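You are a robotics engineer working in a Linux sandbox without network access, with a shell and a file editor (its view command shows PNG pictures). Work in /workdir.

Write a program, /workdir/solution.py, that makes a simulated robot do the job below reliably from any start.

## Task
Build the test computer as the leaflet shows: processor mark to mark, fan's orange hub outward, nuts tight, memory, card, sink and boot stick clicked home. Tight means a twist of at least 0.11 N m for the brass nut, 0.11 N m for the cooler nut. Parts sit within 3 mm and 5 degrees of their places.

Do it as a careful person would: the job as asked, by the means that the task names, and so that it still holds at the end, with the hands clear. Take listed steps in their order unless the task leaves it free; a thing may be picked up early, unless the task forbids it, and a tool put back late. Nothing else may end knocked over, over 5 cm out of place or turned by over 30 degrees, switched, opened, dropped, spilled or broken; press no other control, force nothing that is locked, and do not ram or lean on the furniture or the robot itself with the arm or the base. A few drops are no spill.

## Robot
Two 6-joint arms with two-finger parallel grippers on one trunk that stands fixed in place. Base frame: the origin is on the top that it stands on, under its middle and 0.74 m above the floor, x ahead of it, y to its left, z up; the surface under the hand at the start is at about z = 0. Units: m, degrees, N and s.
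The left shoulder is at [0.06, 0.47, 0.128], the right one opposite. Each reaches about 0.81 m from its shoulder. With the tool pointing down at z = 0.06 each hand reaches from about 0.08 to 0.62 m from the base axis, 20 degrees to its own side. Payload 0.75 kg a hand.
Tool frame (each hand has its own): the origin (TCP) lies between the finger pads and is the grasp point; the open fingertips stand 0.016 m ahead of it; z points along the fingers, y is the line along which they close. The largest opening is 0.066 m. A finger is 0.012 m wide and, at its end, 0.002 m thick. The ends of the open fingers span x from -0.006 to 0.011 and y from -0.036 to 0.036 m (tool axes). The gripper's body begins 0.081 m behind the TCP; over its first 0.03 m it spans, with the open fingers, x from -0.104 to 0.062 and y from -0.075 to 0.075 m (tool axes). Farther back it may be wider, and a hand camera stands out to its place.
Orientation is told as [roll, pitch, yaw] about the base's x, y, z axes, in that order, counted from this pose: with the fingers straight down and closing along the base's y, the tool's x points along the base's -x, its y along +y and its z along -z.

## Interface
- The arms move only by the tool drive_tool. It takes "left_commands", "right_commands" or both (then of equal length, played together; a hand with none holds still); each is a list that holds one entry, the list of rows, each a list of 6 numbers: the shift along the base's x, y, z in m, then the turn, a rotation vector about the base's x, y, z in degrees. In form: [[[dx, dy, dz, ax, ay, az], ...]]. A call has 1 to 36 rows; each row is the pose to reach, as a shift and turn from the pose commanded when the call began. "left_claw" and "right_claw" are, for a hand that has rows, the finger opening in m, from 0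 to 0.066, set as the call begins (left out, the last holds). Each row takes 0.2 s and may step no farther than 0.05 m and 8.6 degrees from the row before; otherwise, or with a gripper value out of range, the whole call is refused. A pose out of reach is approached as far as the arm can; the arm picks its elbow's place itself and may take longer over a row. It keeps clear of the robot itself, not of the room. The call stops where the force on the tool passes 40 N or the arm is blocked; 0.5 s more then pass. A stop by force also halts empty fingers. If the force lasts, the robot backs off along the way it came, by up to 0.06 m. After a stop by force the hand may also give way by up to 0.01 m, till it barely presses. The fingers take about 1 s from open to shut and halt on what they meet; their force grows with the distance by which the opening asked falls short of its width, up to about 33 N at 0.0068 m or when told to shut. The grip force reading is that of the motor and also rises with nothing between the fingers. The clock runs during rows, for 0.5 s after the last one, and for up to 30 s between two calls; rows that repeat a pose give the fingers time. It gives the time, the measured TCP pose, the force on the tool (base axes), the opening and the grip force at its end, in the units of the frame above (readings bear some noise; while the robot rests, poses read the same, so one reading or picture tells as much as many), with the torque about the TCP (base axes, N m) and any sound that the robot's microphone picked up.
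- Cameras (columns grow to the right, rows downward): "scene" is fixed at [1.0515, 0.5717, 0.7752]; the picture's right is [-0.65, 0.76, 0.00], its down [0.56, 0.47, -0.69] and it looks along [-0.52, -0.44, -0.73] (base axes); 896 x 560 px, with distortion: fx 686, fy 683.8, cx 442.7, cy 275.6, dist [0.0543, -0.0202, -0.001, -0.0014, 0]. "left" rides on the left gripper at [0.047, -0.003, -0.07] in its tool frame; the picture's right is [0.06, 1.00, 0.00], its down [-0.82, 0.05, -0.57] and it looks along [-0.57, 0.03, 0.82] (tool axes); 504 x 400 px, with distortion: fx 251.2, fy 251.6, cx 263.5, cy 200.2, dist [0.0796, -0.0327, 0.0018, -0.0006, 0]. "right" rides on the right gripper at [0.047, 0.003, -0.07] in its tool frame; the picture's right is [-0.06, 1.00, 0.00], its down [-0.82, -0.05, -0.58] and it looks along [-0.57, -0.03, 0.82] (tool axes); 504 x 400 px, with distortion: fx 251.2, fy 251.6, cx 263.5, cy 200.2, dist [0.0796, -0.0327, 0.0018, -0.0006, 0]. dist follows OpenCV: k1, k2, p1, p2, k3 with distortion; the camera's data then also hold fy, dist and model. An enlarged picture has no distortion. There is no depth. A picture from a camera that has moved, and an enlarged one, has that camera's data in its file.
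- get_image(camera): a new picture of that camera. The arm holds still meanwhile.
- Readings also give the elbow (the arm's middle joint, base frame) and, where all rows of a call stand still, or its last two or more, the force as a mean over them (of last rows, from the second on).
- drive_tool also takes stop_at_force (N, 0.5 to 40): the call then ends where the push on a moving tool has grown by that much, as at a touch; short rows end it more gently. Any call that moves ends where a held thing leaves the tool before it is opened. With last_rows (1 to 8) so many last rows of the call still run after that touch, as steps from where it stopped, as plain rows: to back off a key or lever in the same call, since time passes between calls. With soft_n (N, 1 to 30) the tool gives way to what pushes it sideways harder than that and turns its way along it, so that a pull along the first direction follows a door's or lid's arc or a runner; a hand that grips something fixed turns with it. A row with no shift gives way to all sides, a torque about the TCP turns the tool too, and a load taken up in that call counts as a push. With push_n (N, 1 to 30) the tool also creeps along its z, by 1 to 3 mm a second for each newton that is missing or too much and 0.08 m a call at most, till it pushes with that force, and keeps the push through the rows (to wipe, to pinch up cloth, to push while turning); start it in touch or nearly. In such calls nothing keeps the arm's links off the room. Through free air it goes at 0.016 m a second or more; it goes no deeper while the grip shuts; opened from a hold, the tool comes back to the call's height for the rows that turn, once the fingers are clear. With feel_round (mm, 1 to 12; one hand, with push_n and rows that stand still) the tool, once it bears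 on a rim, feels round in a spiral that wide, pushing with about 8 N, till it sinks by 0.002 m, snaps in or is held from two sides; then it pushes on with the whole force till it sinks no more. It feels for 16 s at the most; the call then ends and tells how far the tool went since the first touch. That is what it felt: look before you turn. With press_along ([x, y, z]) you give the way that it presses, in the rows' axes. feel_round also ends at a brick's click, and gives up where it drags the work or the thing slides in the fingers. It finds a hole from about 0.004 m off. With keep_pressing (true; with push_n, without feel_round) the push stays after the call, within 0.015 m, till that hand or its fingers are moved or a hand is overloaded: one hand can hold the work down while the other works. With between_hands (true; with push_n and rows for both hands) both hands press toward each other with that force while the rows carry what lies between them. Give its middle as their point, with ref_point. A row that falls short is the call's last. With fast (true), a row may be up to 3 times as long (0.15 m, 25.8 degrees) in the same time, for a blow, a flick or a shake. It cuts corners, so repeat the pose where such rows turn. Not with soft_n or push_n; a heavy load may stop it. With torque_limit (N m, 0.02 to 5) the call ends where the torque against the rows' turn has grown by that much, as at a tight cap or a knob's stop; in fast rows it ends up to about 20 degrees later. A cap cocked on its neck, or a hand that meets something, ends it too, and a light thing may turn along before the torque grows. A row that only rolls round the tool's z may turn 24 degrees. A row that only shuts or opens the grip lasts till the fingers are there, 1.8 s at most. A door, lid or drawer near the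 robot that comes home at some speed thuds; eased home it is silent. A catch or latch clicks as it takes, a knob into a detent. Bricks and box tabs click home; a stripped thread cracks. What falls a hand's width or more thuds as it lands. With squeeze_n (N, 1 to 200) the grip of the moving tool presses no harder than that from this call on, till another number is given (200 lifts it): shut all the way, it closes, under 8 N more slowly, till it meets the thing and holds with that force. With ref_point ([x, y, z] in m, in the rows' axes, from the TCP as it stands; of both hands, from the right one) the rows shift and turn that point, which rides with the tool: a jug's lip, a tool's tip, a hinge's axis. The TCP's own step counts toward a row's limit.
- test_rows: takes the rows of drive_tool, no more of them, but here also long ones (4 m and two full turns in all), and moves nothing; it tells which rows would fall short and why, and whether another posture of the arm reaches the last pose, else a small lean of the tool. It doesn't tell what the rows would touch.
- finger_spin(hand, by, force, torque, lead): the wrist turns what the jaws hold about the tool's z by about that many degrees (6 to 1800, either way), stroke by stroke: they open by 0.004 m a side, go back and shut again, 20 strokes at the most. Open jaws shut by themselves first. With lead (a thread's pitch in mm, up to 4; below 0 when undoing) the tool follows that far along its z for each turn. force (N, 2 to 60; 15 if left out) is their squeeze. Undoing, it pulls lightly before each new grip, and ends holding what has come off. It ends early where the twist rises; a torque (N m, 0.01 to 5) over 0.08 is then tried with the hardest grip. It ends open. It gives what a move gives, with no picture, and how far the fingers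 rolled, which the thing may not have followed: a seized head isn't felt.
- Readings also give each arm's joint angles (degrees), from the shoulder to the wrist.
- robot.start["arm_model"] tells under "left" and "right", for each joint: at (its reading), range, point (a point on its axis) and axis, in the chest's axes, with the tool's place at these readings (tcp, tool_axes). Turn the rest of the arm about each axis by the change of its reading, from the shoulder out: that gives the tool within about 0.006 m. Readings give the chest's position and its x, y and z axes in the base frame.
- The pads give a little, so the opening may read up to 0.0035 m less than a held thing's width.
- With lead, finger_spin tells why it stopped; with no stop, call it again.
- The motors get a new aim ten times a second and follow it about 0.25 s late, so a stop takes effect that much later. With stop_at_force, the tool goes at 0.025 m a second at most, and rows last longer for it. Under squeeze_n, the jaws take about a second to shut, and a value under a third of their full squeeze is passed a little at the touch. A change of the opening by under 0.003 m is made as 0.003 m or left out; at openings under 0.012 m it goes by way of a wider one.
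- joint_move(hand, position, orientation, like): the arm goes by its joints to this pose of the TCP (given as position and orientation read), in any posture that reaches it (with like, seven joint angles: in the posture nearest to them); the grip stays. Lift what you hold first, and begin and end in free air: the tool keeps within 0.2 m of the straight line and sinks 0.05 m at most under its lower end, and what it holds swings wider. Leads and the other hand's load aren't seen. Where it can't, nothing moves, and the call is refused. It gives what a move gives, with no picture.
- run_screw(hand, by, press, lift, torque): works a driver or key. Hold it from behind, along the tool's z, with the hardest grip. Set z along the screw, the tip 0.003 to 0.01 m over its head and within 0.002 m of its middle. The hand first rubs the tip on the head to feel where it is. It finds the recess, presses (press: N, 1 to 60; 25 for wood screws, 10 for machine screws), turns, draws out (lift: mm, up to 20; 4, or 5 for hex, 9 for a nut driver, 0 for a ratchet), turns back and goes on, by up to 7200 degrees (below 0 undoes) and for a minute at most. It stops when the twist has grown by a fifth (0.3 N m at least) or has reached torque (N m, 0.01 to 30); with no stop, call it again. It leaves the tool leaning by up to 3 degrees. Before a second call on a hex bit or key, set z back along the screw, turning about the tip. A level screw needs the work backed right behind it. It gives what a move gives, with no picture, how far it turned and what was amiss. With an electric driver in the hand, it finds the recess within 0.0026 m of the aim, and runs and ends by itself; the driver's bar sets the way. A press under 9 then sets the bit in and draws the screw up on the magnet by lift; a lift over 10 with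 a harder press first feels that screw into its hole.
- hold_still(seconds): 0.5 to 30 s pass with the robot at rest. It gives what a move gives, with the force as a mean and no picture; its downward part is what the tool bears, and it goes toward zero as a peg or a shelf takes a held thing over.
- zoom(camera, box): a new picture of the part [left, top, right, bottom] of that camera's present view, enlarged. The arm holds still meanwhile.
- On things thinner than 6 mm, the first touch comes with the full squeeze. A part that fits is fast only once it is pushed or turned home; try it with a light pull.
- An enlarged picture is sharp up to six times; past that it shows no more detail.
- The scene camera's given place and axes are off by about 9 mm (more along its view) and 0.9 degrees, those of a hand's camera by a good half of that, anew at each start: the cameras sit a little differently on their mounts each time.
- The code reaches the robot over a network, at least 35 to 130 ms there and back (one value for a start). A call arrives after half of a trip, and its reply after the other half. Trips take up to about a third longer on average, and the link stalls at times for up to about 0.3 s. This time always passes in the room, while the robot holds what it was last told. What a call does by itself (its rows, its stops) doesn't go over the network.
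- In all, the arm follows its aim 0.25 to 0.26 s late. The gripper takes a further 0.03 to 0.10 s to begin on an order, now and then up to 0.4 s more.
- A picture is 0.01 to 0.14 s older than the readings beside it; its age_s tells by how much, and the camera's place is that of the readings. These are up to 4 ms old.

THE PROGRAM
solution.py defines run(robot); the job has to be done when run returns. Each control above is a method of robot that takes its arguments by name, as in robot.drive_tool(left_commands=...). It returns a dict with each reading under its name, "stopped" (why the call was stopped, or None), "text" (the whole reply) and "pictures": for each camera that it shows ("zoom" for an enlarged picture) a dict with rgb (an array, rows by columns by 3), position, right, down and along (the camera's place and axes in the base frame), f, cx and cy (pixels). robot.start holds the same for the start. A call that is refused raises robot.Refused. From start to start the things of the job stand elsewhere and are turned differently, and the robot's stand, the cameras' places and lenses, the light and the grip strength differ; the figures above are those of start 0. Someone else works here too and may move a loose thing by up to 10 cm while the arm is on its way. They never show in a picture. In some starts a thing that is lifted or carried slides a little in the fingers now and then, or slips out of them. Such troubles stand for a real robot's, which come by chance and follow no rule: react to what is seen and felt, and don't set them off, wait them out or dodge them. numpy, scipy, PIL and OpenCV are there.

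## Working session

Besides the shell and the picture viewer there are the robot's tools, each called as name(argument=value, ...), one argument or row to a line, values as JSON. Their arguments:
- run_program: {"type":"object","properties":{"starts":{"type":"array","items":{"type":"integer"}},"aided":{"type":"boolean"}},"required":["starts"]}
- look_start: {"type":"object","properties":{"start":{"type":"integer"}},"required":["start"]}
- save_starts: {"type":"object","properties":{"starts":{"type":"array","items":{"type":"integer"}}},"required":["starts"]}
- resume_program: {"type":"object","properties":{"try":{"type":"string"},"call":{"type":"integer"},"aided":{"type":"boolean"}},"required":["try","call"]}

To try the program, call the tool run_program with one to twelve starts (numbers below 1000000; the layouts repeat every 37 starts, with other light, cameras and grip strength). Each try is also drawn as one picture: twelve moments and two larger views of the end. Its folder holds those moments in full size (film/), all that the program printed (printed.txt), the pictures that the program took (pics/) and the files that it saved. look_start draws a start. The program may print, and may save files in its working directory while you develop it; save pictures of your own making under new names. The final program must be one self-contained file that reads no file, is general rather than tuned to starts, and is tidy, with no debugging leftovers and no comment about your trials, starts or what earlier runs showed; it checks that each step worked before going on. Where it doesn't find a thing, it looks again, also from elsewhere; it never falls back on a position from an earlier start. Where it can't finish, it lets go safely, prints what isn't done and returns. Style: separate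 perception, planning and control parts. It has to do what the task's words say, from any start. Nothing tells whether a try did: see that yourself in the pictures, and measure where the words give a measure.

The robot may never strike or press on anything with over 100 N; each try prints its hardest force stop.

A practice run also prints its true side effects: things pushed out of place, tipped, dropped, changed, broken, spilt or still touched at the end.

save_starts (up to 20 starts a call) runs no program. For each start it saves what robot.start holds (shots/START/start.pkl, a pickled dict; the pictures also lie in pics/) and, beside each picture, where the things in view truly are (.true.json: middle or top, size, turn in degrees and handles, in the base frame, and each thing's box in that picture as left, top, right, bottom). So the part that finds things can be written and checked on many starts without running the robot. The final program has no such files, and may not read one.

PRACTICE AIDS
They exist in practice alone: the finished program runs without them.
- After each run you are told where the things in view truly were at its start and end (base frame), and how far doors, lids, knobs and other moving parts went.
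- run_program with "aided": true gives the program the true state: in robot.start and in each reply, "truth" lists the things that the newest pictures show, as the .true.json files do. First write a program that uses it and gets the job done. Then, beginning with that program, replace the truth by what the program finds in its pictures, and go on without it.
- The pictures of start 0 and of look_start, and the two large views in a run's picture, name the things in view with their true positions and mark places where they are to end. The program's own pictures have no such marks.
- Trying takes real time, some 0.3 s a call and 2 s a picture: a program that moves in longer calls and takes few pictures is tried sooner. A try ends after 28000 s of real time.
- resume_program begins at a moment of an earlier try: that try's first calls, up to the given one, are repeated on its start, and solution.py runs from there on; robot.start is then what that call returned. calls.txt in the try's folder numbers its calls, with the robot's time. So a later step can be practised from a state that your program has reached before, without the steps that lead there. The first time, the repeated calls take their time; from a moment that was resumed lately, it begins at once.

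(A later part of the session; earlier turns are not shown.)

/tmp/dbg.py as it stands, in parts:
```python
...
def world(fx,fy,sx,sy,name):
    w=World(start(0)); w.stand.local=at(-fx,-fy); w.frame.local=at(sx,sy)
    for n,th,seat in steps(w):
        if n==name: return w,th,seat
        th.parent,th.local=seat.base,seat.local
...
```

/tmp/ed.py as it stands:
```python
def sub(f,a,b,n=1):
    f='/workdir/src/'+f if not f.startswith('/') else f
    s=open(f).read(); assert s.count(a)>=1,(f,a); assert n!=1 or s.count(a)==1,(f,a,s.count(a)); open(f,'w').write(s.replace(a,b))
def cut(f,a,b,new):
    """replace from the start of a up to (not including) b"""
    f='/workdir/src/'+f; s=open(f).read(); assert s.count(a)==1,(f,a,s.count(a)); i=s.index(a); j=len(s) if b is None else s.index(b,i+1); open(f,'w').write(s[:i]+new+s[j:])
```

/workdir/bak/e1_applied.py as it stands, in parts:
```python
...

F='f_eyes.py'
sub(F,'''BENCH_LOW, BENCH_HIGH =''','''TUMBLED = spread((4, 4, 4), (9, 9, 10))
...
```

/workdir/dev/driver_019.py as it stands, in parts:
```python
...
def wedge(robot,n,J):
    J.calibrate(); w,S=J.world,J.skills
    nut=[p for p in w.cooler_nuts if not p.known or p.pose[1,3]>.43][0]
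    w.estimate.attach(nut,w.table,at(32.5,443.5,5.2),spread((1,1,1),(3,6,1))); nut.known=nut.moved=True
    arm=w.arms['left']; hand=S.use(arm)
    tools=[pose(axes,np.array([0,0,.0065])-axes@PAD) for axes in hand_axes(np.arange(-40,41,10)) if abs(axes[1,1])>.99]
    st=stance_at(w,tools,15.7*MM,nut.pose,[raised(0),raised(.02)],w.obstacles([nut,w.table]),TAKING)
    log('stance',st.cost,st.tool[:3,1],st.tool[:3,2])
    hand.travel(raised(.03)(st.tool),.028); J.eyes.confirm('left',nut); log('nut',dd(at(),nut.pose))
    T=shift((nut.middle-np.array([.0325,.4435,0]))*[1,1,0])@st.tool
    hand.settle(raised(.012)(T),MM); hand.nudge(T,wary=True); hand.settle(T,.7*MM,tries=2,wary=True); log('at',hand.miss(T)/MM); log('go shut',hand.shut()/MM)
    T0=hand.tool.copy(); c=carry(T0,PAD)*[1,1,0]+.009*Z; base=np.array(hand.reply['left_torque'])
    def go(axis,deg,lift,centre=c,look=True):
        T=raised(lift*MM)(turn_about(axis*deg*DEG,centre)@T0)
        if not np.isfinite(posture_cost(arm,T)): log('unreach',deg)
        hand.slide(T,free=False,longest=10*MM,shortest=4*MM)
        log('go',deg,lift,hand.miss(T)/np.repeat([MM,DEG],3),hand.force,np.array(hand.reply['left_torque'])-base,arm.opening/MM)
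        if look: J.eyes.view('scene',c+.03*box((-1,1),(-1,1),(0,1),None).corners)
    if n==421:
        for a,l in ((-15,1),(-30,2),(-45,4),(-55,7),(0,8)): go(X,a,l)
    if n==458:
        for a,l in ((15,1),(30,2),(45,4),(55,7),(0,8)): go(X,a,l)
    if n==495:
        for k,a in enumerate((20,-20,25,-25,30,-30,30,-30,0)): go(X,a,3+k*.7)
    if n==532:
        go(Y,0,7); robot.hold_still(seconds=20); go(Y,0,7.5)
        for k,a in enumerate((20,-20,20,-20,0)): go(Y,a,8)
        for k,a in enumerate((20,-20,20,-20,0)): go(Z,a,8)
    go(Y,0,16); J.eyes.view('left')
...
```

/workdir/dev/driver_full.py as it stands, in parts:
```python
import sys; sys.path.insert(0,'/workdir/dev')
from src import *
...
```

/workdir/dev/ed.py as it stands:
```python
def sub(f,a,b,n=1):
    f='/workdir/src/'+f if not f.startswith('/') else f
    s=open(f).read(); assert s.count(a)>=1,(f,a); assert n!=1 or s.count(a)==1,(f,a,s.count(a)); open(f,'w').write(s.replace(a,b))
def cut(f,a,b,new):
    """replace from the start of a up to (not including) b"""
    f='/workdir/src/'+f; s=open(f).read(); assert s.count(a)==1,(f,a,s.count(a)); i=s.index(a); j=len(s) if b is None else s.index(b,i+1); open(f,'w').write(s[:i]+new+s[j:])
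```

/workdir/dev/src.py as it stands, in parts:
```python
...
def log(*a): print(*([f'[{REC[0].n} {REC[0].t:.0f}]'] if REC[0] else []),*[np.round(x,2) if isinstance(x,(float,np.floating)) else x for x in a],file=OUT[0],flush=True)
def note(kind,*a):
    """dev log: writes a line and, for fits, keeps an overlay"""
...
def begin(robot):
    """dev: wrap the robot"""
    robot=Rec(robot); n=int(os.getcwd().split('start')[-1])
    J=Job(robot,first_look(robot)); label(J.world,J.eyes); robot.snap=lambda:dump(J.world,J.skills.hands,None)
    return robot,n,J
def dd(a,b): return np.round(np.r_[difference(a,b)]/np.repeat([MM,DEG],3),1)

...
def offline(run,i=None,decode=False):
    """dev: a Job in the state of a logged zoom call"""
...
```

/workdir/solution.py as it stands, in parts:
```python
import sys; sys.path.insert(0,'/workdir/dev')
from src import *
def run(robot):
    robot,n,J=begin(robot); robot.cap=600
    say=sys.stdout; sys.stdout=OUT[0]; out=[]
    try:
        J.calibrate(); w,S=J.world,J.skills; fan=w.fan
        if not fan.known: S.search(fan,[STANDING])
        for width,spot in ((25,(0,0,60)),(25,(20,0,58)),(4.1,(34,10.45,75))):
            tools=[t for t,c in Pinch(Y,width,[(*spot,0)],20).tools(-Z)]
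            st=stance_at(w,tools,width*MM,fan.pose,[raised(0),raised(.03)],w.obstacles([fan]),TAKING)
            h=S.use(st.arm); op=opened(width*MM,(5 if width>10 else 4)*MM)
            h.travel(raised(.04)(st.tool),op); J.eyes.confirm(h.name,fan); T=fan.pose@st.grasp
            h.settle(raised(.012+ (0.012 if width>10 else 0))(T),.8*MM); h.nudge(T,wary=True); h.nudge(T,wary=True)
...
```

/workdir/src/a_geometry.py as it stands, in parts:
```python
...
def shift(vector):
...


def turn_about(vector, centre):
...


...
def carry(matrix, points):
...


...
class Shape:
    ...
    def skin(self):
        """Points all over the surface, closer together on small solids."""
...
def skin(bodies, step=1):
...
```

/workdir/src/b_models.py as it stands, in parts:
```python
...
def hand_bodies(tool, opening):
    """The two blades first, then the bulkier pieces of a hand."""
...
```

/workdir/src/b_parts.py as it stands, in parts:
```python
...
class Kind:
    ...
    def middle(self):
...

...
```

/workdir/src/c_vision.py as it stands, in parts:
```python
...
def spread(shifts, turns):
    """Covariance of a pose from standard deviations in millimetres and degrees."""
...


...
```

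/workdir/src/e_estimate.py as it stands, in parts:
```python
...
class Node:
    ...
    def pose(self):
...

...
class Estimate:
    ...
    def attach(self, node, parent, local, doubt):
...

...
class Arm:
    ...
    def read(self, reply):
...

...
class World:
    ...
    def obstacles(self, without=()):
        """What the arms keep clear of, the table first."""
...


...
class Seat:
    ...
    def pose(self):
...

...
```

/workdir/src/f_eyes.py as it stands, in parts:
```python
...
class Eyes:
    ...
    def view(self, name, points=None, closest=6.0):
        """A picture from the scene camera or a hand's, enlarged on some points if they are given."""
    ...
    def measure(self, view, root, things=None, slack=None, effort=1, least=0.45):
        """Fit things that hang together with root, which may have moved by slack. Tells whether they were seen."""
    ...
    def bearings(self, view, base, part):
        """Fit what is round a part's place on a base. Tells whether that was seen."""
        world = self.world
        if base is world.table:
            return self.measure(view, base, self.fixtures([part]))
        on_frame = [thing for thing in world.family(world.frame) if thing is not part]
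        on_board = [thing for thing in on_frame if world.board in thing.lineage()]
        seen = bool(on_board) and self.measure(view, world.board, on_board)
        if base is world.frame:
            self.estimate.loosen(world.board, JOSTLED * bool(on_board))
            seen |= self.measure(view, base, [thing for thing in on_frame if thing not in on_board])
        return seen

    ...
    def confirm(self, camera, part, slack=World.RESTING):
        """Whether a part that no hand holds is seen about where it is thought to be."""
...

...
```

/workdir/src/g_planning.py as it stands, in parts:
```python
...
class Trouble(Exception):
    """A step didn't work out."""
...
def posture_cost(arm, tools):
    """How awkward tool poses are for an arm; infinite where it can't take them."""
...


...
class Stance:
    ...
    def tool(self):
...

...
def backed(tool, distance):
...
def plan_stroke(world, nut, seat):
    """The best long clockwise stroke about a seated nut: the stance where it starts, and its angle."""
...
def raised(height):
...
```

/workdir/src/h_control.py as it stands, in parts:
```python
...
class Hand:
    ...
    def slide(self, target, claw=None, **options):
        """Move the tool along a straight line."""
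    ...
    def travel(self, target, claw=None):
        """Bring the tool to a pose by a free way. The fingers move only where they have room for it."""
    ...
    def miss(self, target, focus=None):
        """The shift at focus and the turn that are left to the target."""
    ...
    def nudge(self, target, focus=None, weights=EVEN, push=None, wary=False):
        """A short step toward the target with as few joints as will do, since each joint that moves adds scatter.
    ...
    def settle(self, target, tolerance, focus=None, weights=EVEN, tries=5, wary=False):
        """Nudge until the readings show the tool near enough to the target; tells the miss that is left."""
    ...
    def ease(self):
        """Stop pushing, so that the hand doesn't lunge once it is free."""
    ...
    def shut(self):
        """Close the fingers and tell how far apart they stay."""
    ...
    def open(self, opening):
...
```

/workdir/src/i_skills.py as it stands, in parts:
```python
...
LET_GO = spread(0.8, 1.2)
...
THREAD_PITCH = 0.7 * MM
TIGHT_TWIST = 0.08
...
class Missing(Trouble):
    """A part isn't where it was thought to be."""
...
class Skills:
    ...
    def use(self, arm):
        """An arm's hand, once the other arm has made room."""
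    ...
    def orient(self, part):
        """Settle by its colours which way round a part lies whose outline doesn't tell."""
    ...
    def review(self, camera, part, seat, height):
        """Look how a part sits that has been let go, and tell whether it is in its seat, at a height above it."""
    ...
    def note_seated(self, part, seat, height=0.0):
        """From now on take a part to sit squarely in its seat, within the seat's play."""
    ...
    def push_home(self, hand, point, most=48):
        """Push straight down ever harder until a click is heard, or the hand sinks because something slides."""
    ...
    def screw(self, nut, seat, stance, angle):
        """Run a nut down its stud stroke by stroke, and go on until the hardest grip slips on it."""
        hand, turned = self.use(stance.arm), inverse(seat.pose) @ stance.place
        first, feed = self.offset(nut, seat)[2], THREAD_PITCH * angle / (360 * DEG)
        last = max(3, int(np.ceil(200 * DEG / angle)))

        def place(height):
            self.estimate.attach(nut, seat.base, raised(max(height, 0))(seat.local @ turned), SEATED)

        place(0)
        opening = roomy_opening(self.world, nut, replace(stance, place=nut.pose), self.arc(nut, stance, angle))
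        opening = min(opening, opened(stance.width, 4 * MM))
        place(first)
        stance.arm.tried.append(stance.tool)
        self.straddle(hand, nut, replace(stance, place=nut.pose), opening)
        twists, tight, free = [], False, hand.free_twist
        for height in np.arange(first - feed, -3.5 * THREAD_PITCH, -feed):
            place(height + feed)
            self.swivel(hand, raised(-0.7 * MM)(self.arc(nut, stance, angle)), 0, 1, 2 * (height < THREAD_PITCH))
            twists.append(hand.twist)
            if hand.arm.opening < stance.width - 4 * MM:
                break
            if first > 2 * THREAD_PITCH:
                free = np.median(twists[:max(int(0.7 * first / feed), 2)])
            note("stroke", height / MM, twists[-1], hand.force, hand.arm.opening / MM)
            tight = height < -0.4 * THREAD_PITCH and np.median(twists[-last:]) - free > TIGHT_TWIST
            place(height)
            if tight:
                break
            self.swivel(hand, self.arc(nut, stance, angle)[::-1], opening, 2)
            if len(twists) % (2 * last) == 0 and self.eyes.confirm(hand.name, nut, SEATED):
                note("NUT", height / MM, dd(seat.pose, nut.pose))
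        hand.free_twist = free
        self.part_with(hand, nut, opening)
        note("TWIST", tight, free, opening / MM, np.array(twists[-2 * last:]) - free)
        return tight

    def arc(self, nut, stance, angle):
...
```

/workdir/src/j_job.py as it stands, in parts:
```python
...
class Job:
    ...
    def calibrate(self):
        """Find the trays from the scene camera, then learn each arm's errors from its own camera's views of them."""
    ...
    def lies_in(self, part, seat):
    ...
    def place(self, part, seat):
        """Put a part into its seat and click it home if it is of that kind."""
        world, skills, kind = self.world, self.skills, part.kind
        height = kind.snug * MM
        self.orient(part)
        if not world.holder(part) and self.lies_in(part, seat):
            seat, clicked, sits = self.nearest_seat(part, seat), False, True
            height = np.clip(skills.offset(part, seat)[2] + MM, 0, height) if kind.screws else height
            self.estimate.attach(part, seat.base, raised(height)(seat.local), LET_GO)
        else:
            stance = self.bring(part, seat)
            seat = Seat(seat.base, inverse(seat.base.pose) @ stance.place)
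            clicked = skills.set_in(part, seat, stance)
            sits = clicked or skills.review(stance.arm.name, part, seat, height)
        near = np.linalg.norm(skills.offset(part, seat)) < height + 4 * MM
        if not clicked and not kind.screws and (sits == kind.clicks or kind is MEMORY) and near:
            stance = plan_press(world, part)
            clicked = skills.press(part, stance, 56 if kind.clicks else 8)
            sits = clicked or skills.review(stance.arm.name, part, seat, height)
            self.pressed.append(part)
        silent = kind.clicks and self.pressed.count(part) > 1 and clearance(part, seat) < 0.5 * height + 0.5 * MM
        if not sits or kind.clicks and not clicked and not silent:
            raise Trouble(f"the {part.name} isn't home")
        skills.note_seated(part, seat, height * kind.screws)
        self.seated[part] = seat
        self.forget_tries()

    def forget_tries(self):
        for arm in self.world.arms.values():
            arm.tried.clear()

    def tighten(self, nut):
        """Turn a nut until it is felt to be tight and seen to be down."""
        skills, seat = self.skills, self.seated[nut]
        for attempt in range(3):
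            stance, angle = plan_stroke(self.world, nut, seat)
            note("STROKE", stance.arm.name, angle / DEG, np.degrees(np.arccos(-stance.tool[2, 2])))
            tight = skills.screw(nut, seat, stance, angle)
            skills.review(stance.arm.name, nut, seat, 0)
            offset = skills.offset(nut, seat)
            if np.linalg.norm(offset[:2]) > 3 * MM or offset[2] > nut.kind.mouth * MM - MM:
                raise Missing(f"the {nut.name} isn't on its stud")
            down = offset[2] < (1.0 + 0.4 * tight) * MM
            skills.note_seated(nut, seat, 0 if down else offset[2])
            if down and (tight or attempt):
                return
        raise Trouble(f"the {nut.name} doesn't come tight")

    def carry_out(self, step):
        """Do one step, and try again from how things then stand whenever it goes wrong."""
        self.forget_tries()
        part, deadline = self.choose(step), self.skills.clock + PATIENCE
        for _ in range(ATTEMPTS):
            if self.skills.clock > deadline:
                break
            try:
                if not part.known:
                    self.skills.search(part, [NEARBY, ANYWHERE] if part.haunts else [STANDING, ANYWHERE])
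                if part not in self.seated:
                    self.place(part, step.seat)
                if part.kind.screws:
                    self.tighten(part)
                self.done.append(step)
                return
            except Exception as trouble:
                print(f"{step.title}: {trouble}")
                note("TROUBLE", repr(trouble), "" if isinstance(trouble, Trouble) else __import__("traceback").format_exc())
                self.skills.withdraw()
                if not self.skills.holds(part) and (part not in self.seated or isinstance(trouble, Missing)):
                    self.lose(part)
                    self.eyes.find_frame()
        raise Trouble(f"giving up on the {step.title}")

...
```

View /workdir/pics/t.png

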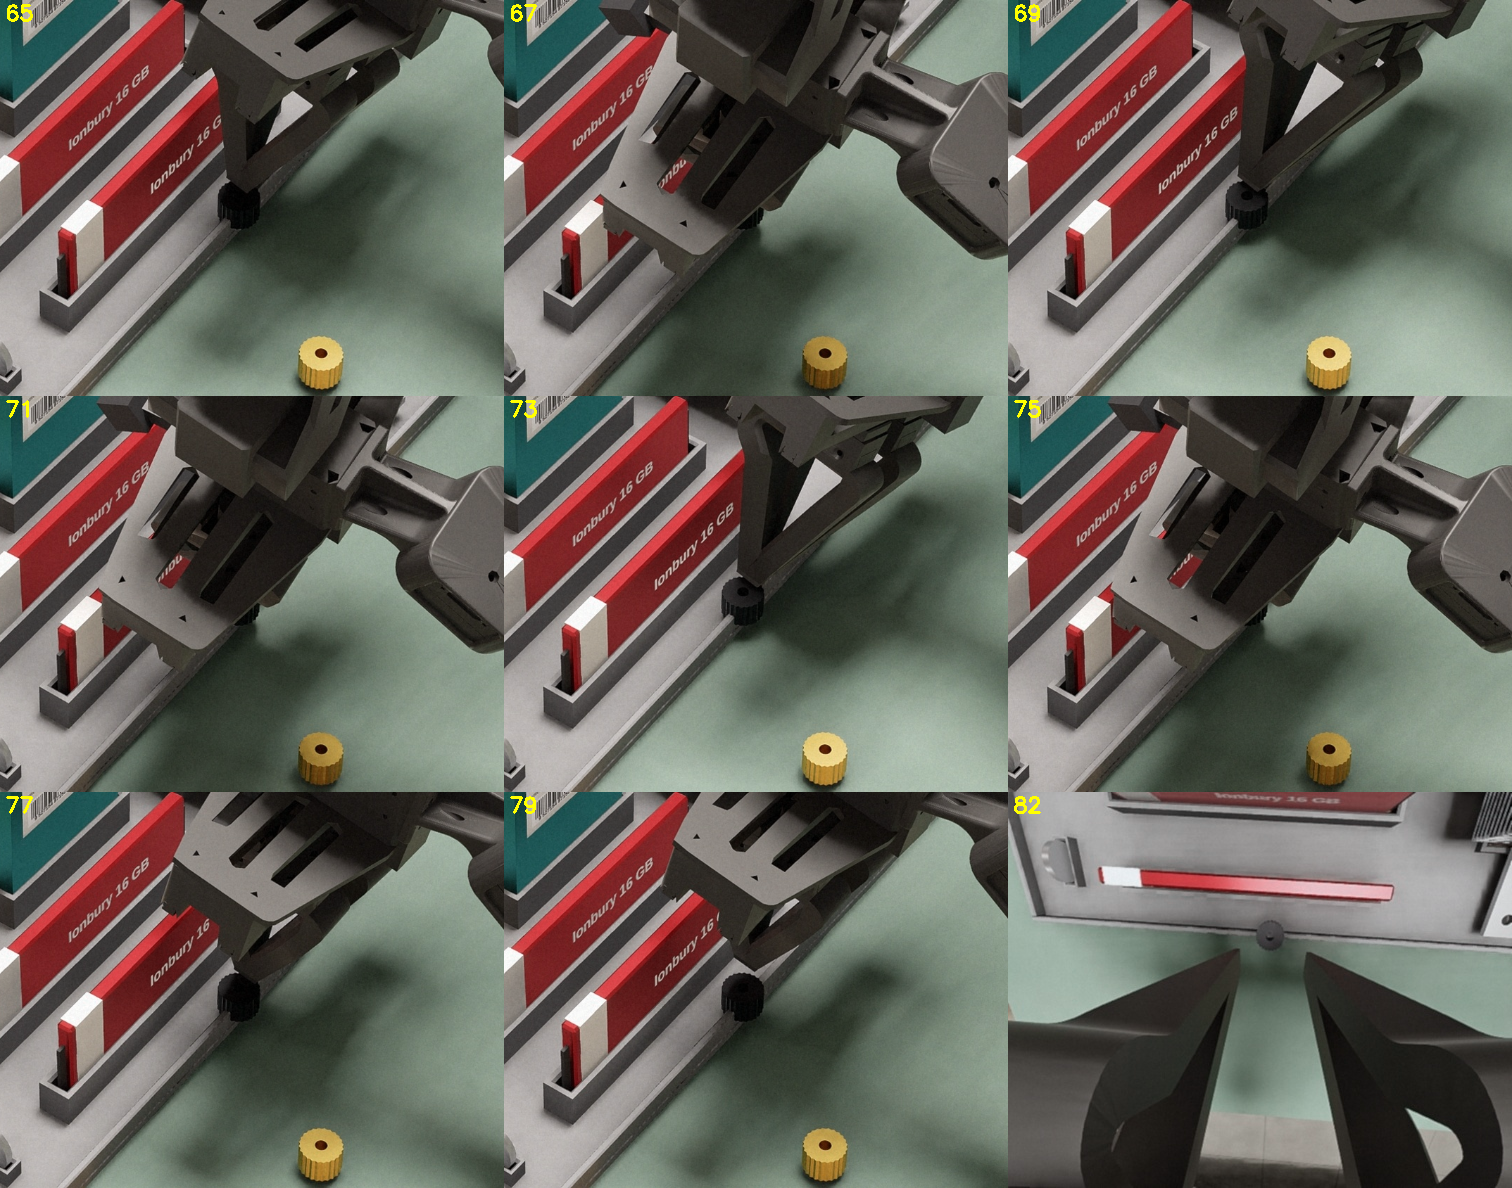

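```bash
cd /workdir; for r in 018_start310 018_start347 018_start384; do echo == $r; ./lg $r | grep -v TEXT | tail -14 | cut -c1-130; done; grep -h "wiggle\|grip cooler nut\|taken" runs/017_start199/log.txt | head -20 | cut -c1-150 | sed 's/  */ /g'; grep -n "^PAD\|^TIP\|^TRAY" src/*.py
```

```text
== 018_start310
[38 63] examine True [ 33.4 443.2 21.3 -174.2 9.9 -4.5]
[38 63] stance 0.78 [-1. 0. 0.] [-0. -0.17 -0.98]
[45 85] BLOCKED [-0.22 0.34 -3.7 ] [-8.51 0.89 10.3 ]
[52 91] BLOCKED [-0.6 -0.13 -3.14] [-3.8 0.7 8.1]
[59 96] nut [ 34. 443.1 5.2 -3.1 -3.7 0.1]
[60 98] grip cooler nut 14.8 15.7 32.6
[61 102] STOPPED stopped in row 16 (left hand): the held thing left the tool; the commanded pose is now the measured one
[61 102] go 40 0.0 [-0.71 -1.24 -8.06 0.53 15.87 -0.58] [ 6.1 -0.38 4.2 ] [ 0.02 0.2 -0.05] 0.0
[63 108] go -25 0.25 [-4.92 -2.78 -6.05 -0.28 1.71 -0.83] [7.3 0.22 3.5 ] [-0.06 0.02 -0.02] 0.0
[66 117] go 40 1.0 [-4.69 -3.68 -0.22 -0.23 1.75 -0.69] [-3.6 1.59 1.1 ] [ 0.01 -0.22 0. ] 0.0
[69 126] go -25 2.25 [-3.33 -1.74 -4.31 0.1 1.41 -0.59] [7.5 0.52 0.9 ] [-0.05 0.06 0. ] 0.0
[72 135] go 40 4.0 [-2.92 -2.9 2.13 -0.23 1.23 -0.43] [-6.6 0.19 -0.2 ] [ 0.01 -0.21 -0.04] 0.0
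[74 140] go 0 6.25 [-0.68 -2.5 -0.19 -0.08 0.74 -0.38] [ 8.9 0.42 -0.6 ] [ 0. 0.07 -0.03] 0.0
[76 141] go 0 14 [ 0.14 -0.81 1.06 -0.18 0.38 -0.29] [-0.5 0.89 -4.4 ] [-0.03 -0.03 -0.07] 0.0
== 018_start347
[44 86] BLOCKED [-0.06 0.02 -3.19] [-5.6 2.04 5.29]
[51 91] BLOCKED [ 0.01 0.39 -3.85] [-6.5 1.15 8.29]
[58 96] BLOCKED [-1.07 0.52 -4.02] [-4.3 0.24 7. ]
[59 97] Traceback (most recent call last):
 File "solution.py", line 36, in run
 try: wedge(robot,n,J)
 ~~~~~^^^^^^^^^^^
 File "solution.py", line 15, in wedge
 S.straddle(hand,nut,st,opened(st.width,3*MM)); log('nut',dd(at(),nut.pose)); S.grip(hand,nut,st); hand.held_width=None
 ~~~~~~~~~~^^^^^^^^^^^^^^^^^^^^^^^^^^^^^^^^^^^
 File "/workdir/src/i_skills.py", line 195, in straddle
 raise Missing(f"the fingers don't get round the {part.name}")
src.Missing: the fingers don't get round the cooler nut

== 018_start384
[46 89] BLOCKED [-0.88 0.48 -2.68] [3.7 0.13 7.3 ]
[53 95] BLOCKED [-0.59 -0.23 -2.88] [-2.6 1.54 9.09]
[60 100] BLOCKED [-1.16 0.7 -3.38] [-4.8 0.54 8.69]
[61 101] Traceback (most recent call last):
 File "solution.py", line 36, in run
 try: wedge(robot,n,J)
 ~~~~~^^^^^^^^^^^
 File "solution.py", line 15, in wedge
 S.straddle(hand,nut,st,opened(st.width,3*MM)); log('nut',dd(at(),nut.pose)); S.grip(hand,nut,st); hand.held_width=None
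 ~~~~~~~~~~^^^^^^^^^^^^^^^^^^^^^^^^^^^^^^^^^^^
 File "/workdir/src/i_skills.py", line 195, in straddle
 raise Missing(f"the fingers don't get round the {part.name}")
src.Missing: the fingers don't get round the cooler nut

[77 158] taken [ 0.3 0.89 -8.9 ] 44.2 [ 0.6 0. 0.9 -0.4 0.3 0.2]
[118 203] grip cooler nut 14.5 15.7 33.4
[121 204] taken [-0.29 0.19 -4. ] 14.5 [-1.4 0.1 7.8 -0. 2.2 -0.1]
[233 525] grip cooler nut 14.7 15.7 33.6
[234 528] wiggle [ 0.55 3.96 -0.49 0.58 -0.26 -0.54] [-0.6 -1.5 1.1] [-0.17, 0.19, 0.31] 15.0
[259 588] grip cooler nut 14.7 15.7 32.7
[260 590] wiggle [ 0.98 -1.7 0.5 -0.47 -0.48 -1.01] [-9.7 1.09 -4.11] [0.26, 0.0, 0.31] 15.5
[261 593] wiggle [ 0.08 7.22 -0.4 0.66 0.2 0.87] [ 9.3 -2.1 -1.38] [-0.1, -0.05, -0.25] 14.7
[283 638] grip cooler nut 14.7 15.7 32.6
[284 640] wiggle [ 0.96 -1.32 0.88 -0.56 -0.34 -0.58] [-7.8 0.4 -0.71] [0.22, 0.04, 0.34] 15.5
[285 643] wiggle [ 0.45 7.4 -0.3 0.48 0.53 0.87] [11.9 -3.2 -2.68] [-0.09, 0.03, -0.27] 14.5
[307 696] grip cooler nut 16.0 15.7 33.2
[308 699] wiggle [ 2.54 -2.9 1.43 -0.63 -0.84 -0.55] [-6.1 0.2 -1.41] [0.31, 0.21, 0.22] 16.8
[309 702] wiggle [-0.98 6.36 -1.12 0.87 0.55 0.58] [ 7.41 -2.81 -6.79] [-0.18, -0.09, -0.11] 16.0
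[334 757] grip cooler nut 14.7 15.7 32.9
[335 760] wiggle [ 1.3 4.18 -0.57 0.66 -0.43 -0.37] [ 0.2 -1.6 0.7] [-0.15, 0.18, 0.21] 15.0
[357 821] grip cooler nut 14.5 15.7 33.1
[359 822] taken [ 1.11 -1.22 -11. ] 14.5 [ 1.5 -0.3 0.6 0.1 0.8 0. ]
src/b_models.py:50:TRAY_X, TRAY_Y, TRAY_FLOOR, TRAY_RIM = (-147.6, 175.3), (195.1, 445.1), 4.0, 11.0
src/b_models.py:210:PAD = np.array([3.3, 0, 11.3]) * MM
src/b_models.py:211:TIP = np.array([[-1.3, 0, 15.3], [8.4, 0, 15.3]]) * MM
```

```bash
cd /workdir; cat > /tmp/e3.py <<'EOF'
from ed import *
sub('f_eyes.py','seen = bool(on_board) and self.measure(view, world.board, on_board)','seen = bool(on_board) and self.measure(view, world.board, on_board, least=0.36)')
sub('i_skills.py','"""Run a nut down its stud stroke by stroke, and go on until the hardest grip slips on it."""','"""Run a nut down its stud stroke by stroke, and go on until the hardest grip slips on it.\n        Tells by how much the twist has grown in the end."""')
sub('i_skills.py','twists, tight, free = [], False, hand.free_twist','twists, grown, free = [], 0.0, hand.free_twist')
sub('i_skills.py','''            tight = height < -0.4 * THREAD_PITCH and np.median(twists[-last:]) - free > TIGHT_TWIST
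            place(height)
            if tight:
''','''            grown = np.median(twists[-last:]) - free if height < -0.4 * THREAD_PITCH else 0.0
            place(height)
            if grown > TIGHT_TWIST:
''')
sub('i_skills.py','''        note("TWIST", tight, free, opening / MM, np.array(twists[-2 * last:]) - free)
        return tight
''','''        note("TWIST", grown, free, opening / MM, np.array(twists[-2 * last:]) - free)
        return grown
''')
cut('j_job.py','    def tighten(self, nut):','    def carry_out(self, step):','''    def tighten(self, nut):
        """Turn a nut until it is felt to be tight and seen to be down. One that sinks too low is upside down."""
        skills = self.skills
        for attempt in range(4):
            seat = self.seated[nut]
            stance, angle = plan_stroke(self.world, nut, seat)
            note("STROKE", stance.arm.name, angle / DEG, np.degrees(np.arccos(-stance.tool[2, 2])))
            twist = skills.screw(nut, seat, stance, angle)
            skills.review(stance.arm.name, nut, seat, 0)
            offset = skills.offset(nut, seat)
            if np.linalg.norm(offset[:2]) > 3 * MM or offset[2] > nut.kind.mouth * MM - MM:
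                raise Missing(f"the {nut.name} isn't on its stud")
            if offset[2] < -2 * MM and twist < TIGHT_TWIST / 2:
                self.estimate.attach(nut, seat.base, nut.local @ NUT_FLIP, LET_GO)
                self.place(nut, self.seated.pop(nut))
                continue
            down = offset[2] < (1.4 if twist > TIGHT_TWIST else 1.0) * MM
            skills.note_seated(nut, seat, 0 if down else offset[2])
            if down and twist > TIGHT_TWIST / (1 + attempt):
                print(f"The {nut.name} is down, and the fingers slip on it at a twist of about {twist:.2f} N m.")
                return
        raise Trouble(f"the {nut.name} doesn't come tight")

''')
sub('j_job.py','''        skills.note_seated(part, seat, height * kind.screws)
''','''        skills.note_seated(part, seat, height * kind.screws)
        if kind is FAN:
            skills.orient(part)
            if not self.lies_in(part, seat):
                raise Trouble("the fan's orange hub doesn't face outward")
''')
EOF
./py /tmp/e3.py
cat > dev/driver_022.py <<'EOF'
import sys; sys.path.insert(0,'/workdir/dev')
from src import *
def tool_at(point,roll,yaw=0,lean=0,ref=PAD):
    best=None
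    for flip in (0,180):
        axes=rot(X*-roll*DEG)@rot(Y*lean*DEG)@rot(Z*(yaw+flip)*DEG)@DOWN
        T=pose(axes,point-axes@ref); c=posture_cost(ARM[0],T)
        if best is None or c<best[0]: best=c,T
    log('tool cost',best[0]); return best[1]
ARM=[None]
def wedge(robot,n,J):
    J.calibrate(); w,S=J.world,J.skills; case=(n-569)//37
    nut=[p for p in w.cooler_nuts if not p.known or p.pose[1,3]>.43][0]
    w.estimate.attach(nut,w.table,at(32.5,443.4,3.8),spread((1,.6,.6),(2,2,1))); nut.known=nut.moved=True
    arm=ARM[0]=w.arms['left']; hand=S.use(arm); c0=np.array([.0325,.4434,.0113])
    def look(): J.eyes.view('scene',c0+.03*box((-1,1),(-1,1),(0,1),None).corners)
    def centre():
        J.eyes.confirm('left',nut); log('nut',dd(at(),nut.pose)); return np.r_[nut.middle[:2],.0113]
    if case<5:
        roll,yaw=((22,0),(22,0),(22,0),(10,50),(22,0))[case]
        T=tool_at(c0,roll,yaw); hand.travel(backed(T,.045),.024); c=centre(); T=shift(c-c0)@T
        hand.settle(backed(T,.012),MM); hand.nudge(T,wary=True); hand.settle(T,.7*MM,tries=2,wary=True); log('at',hand.miss(T)/MM,hand.force); log('go shut',hand.shut()/MM); look()
        T0=hand.tool.copy(); base=np.array(hand.reply['left_torque'])
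        def go(axis,deg,lift,see=False):
            T=raised(lift*MM)(turn_about(axis*deg*DEG,c-.003*Z)@T0)
            hand.slide(T,free=False,longest=10*MM,shortest=5*MM)
            log('go',deg,lift,hand.miss(T)/np.repeat([MM,DEG],3),hand.force,np.array(hand.reply['left_torque'])-base,arm.opening/MM)
            if see: look()
        if case==0:
            for l in (4,8): go(X,0,l,True)
        if case==1:
            for a,l in ((-12,1),(-24,3),(-34,6)): go(X,a,l,True)
        if case==2:
            for k,a in enumerate((-20,10,-25,10,-25,10)): go(X,a,2+k,k%2==0)
        if case in(3,4):
            for k,a in enumerate((20,-20,20,-20,20,-20,20,-20)): go(Z,a,2+k*.8,k%4==3)
        go(Y,0,18,True)
    elif case in(5,6):
        for off in ((Y,Y,Y) if case==5 else (X,-X,Y)):
            T=tool_at(c0+.005*Z+.0062*off,8 if off[1] else 5,0 if off[1] else 90,ref=TIP.mean(axis=0)); hand.travel(raised(.03)(T),0)
            c=centre(); T=shift(c-c0)@T; hand.settle(raised(2.5*MM)(T),.6*MM); hand.nudge(raised(-MM)(T),push=-3*Z)
            S.push_home(hand,carry(hand.tool,PAD),44); look(); hand.ease(); hand.slide(raised(.03)(hand.tool)); look()
    else:
        T=tool_at(np.array([.0325,.4285,.0125]),0); hand.travel(raised(.05)(T),.052); c=centre(); T=shift((c-c0)*[1,0,0])@T
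        hand.settle(raised(.015)(T),MM); hand.nudge(T,wary=True); hand.settle(T,.7*MM,tries=2,wary=True); log('at',hand.miss(T)/MM,hand.force); look(); log('go shut',hand.shut()/MM); look()
        hand.open(.052); hand.slide(raised(.05)(hand.tool))
    hand.slide(raised(.05)(hand.tool)); look(); J.eyes.view('left')
def run(robot):
    robot,n,J=begin(robot); robot.cap=470
    say=sys.stdout; sys.stdout=OUT[0]
    try: wedge(robot,n,J)
    except Exception: log(__import__('traceback').format_exc())
    sys.stdout=say
EOF
cat > /tmp/c.py <<'EOF'
from src import *
import src
exec(open('/workdir/dev/driver_022.py').read().split('def wedge')[0].split('from src import *')[1])
L,J,w=offline('018_start273',40); arm=ARM[0]=w.arms['left']; nut=[p for p in w.cooler_nuts if p.pose[1,3]>.43][0]
c0=np.array([.0325,.4434,.0113]); obs=w.obstacles([nut])
for name,T,op in (('22',tool_at(c0,22),.024),('diag',tool_at(c0,10,50),.024),('p',tool_at(c0+.005*Z+.0062*Y,8,ref=TIP.mean(axis=0)),0),('px',tool_at(c0+.005*Z+.0062*X,5,90,ref=TIP.mean(axis=0)),0),('sq',tool_at(np.array([.0325,.4285,.0125]),0),.052)):
    print(name,gap(skin(hand_bodies(T,op)),obs,.01)/MM,[ (a,float(np.round(posture_cost(arm,turn_about(X*a*DEG,c0)@T),1)),float(np.round(gap(skin(hand_bodies(raised(.003)(turn_about(X*a*DEG,c0)@T),.016)),obs,.01)/MM,1))) for a in (-34,-24,10)])
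EOF
./py /tmp/c.py; for i in 0 1 2 3 4 5 6 7; do echo -n "$((569+37*i)),"; done
```

```text
tool cost 0.5502690967661199
tool cost 0.5319322347662152
tool cost 0.5369204629536658
tool cost 0.5786323921281679
tool cost 0.5552468963527845
22 2.3842329332516705 [(-34, 0.7, -0.5), (-24, 0.7, 1.0), (10, 0.5, 3.8)]
diag 0.031590899499047906 [(-34, 0.6, -1.3), (-24, 0.6, -0.9), (10, 0.5, -2.2)]
p 5.299999999999995 [(-34, 0.6, 8.4), (-24, 0.6, 9.6), (10, 0.6, 4.2)]
px 4.877294647673856 [(-34, 0.7, 4.9), (-24, 0.7, 5.5), (10, 0.6, 3.0)]
sq 0.5991971692783405 [(-34, 0.6, -1.2), (-24, 0.6, -3.2), (10, 0.6, -3.8)]
569,606,643,680,717,754,791,828,
```

```bash
cd /workdir; cp dev/driver_022.py solution.py
```

```text
(no output)
```

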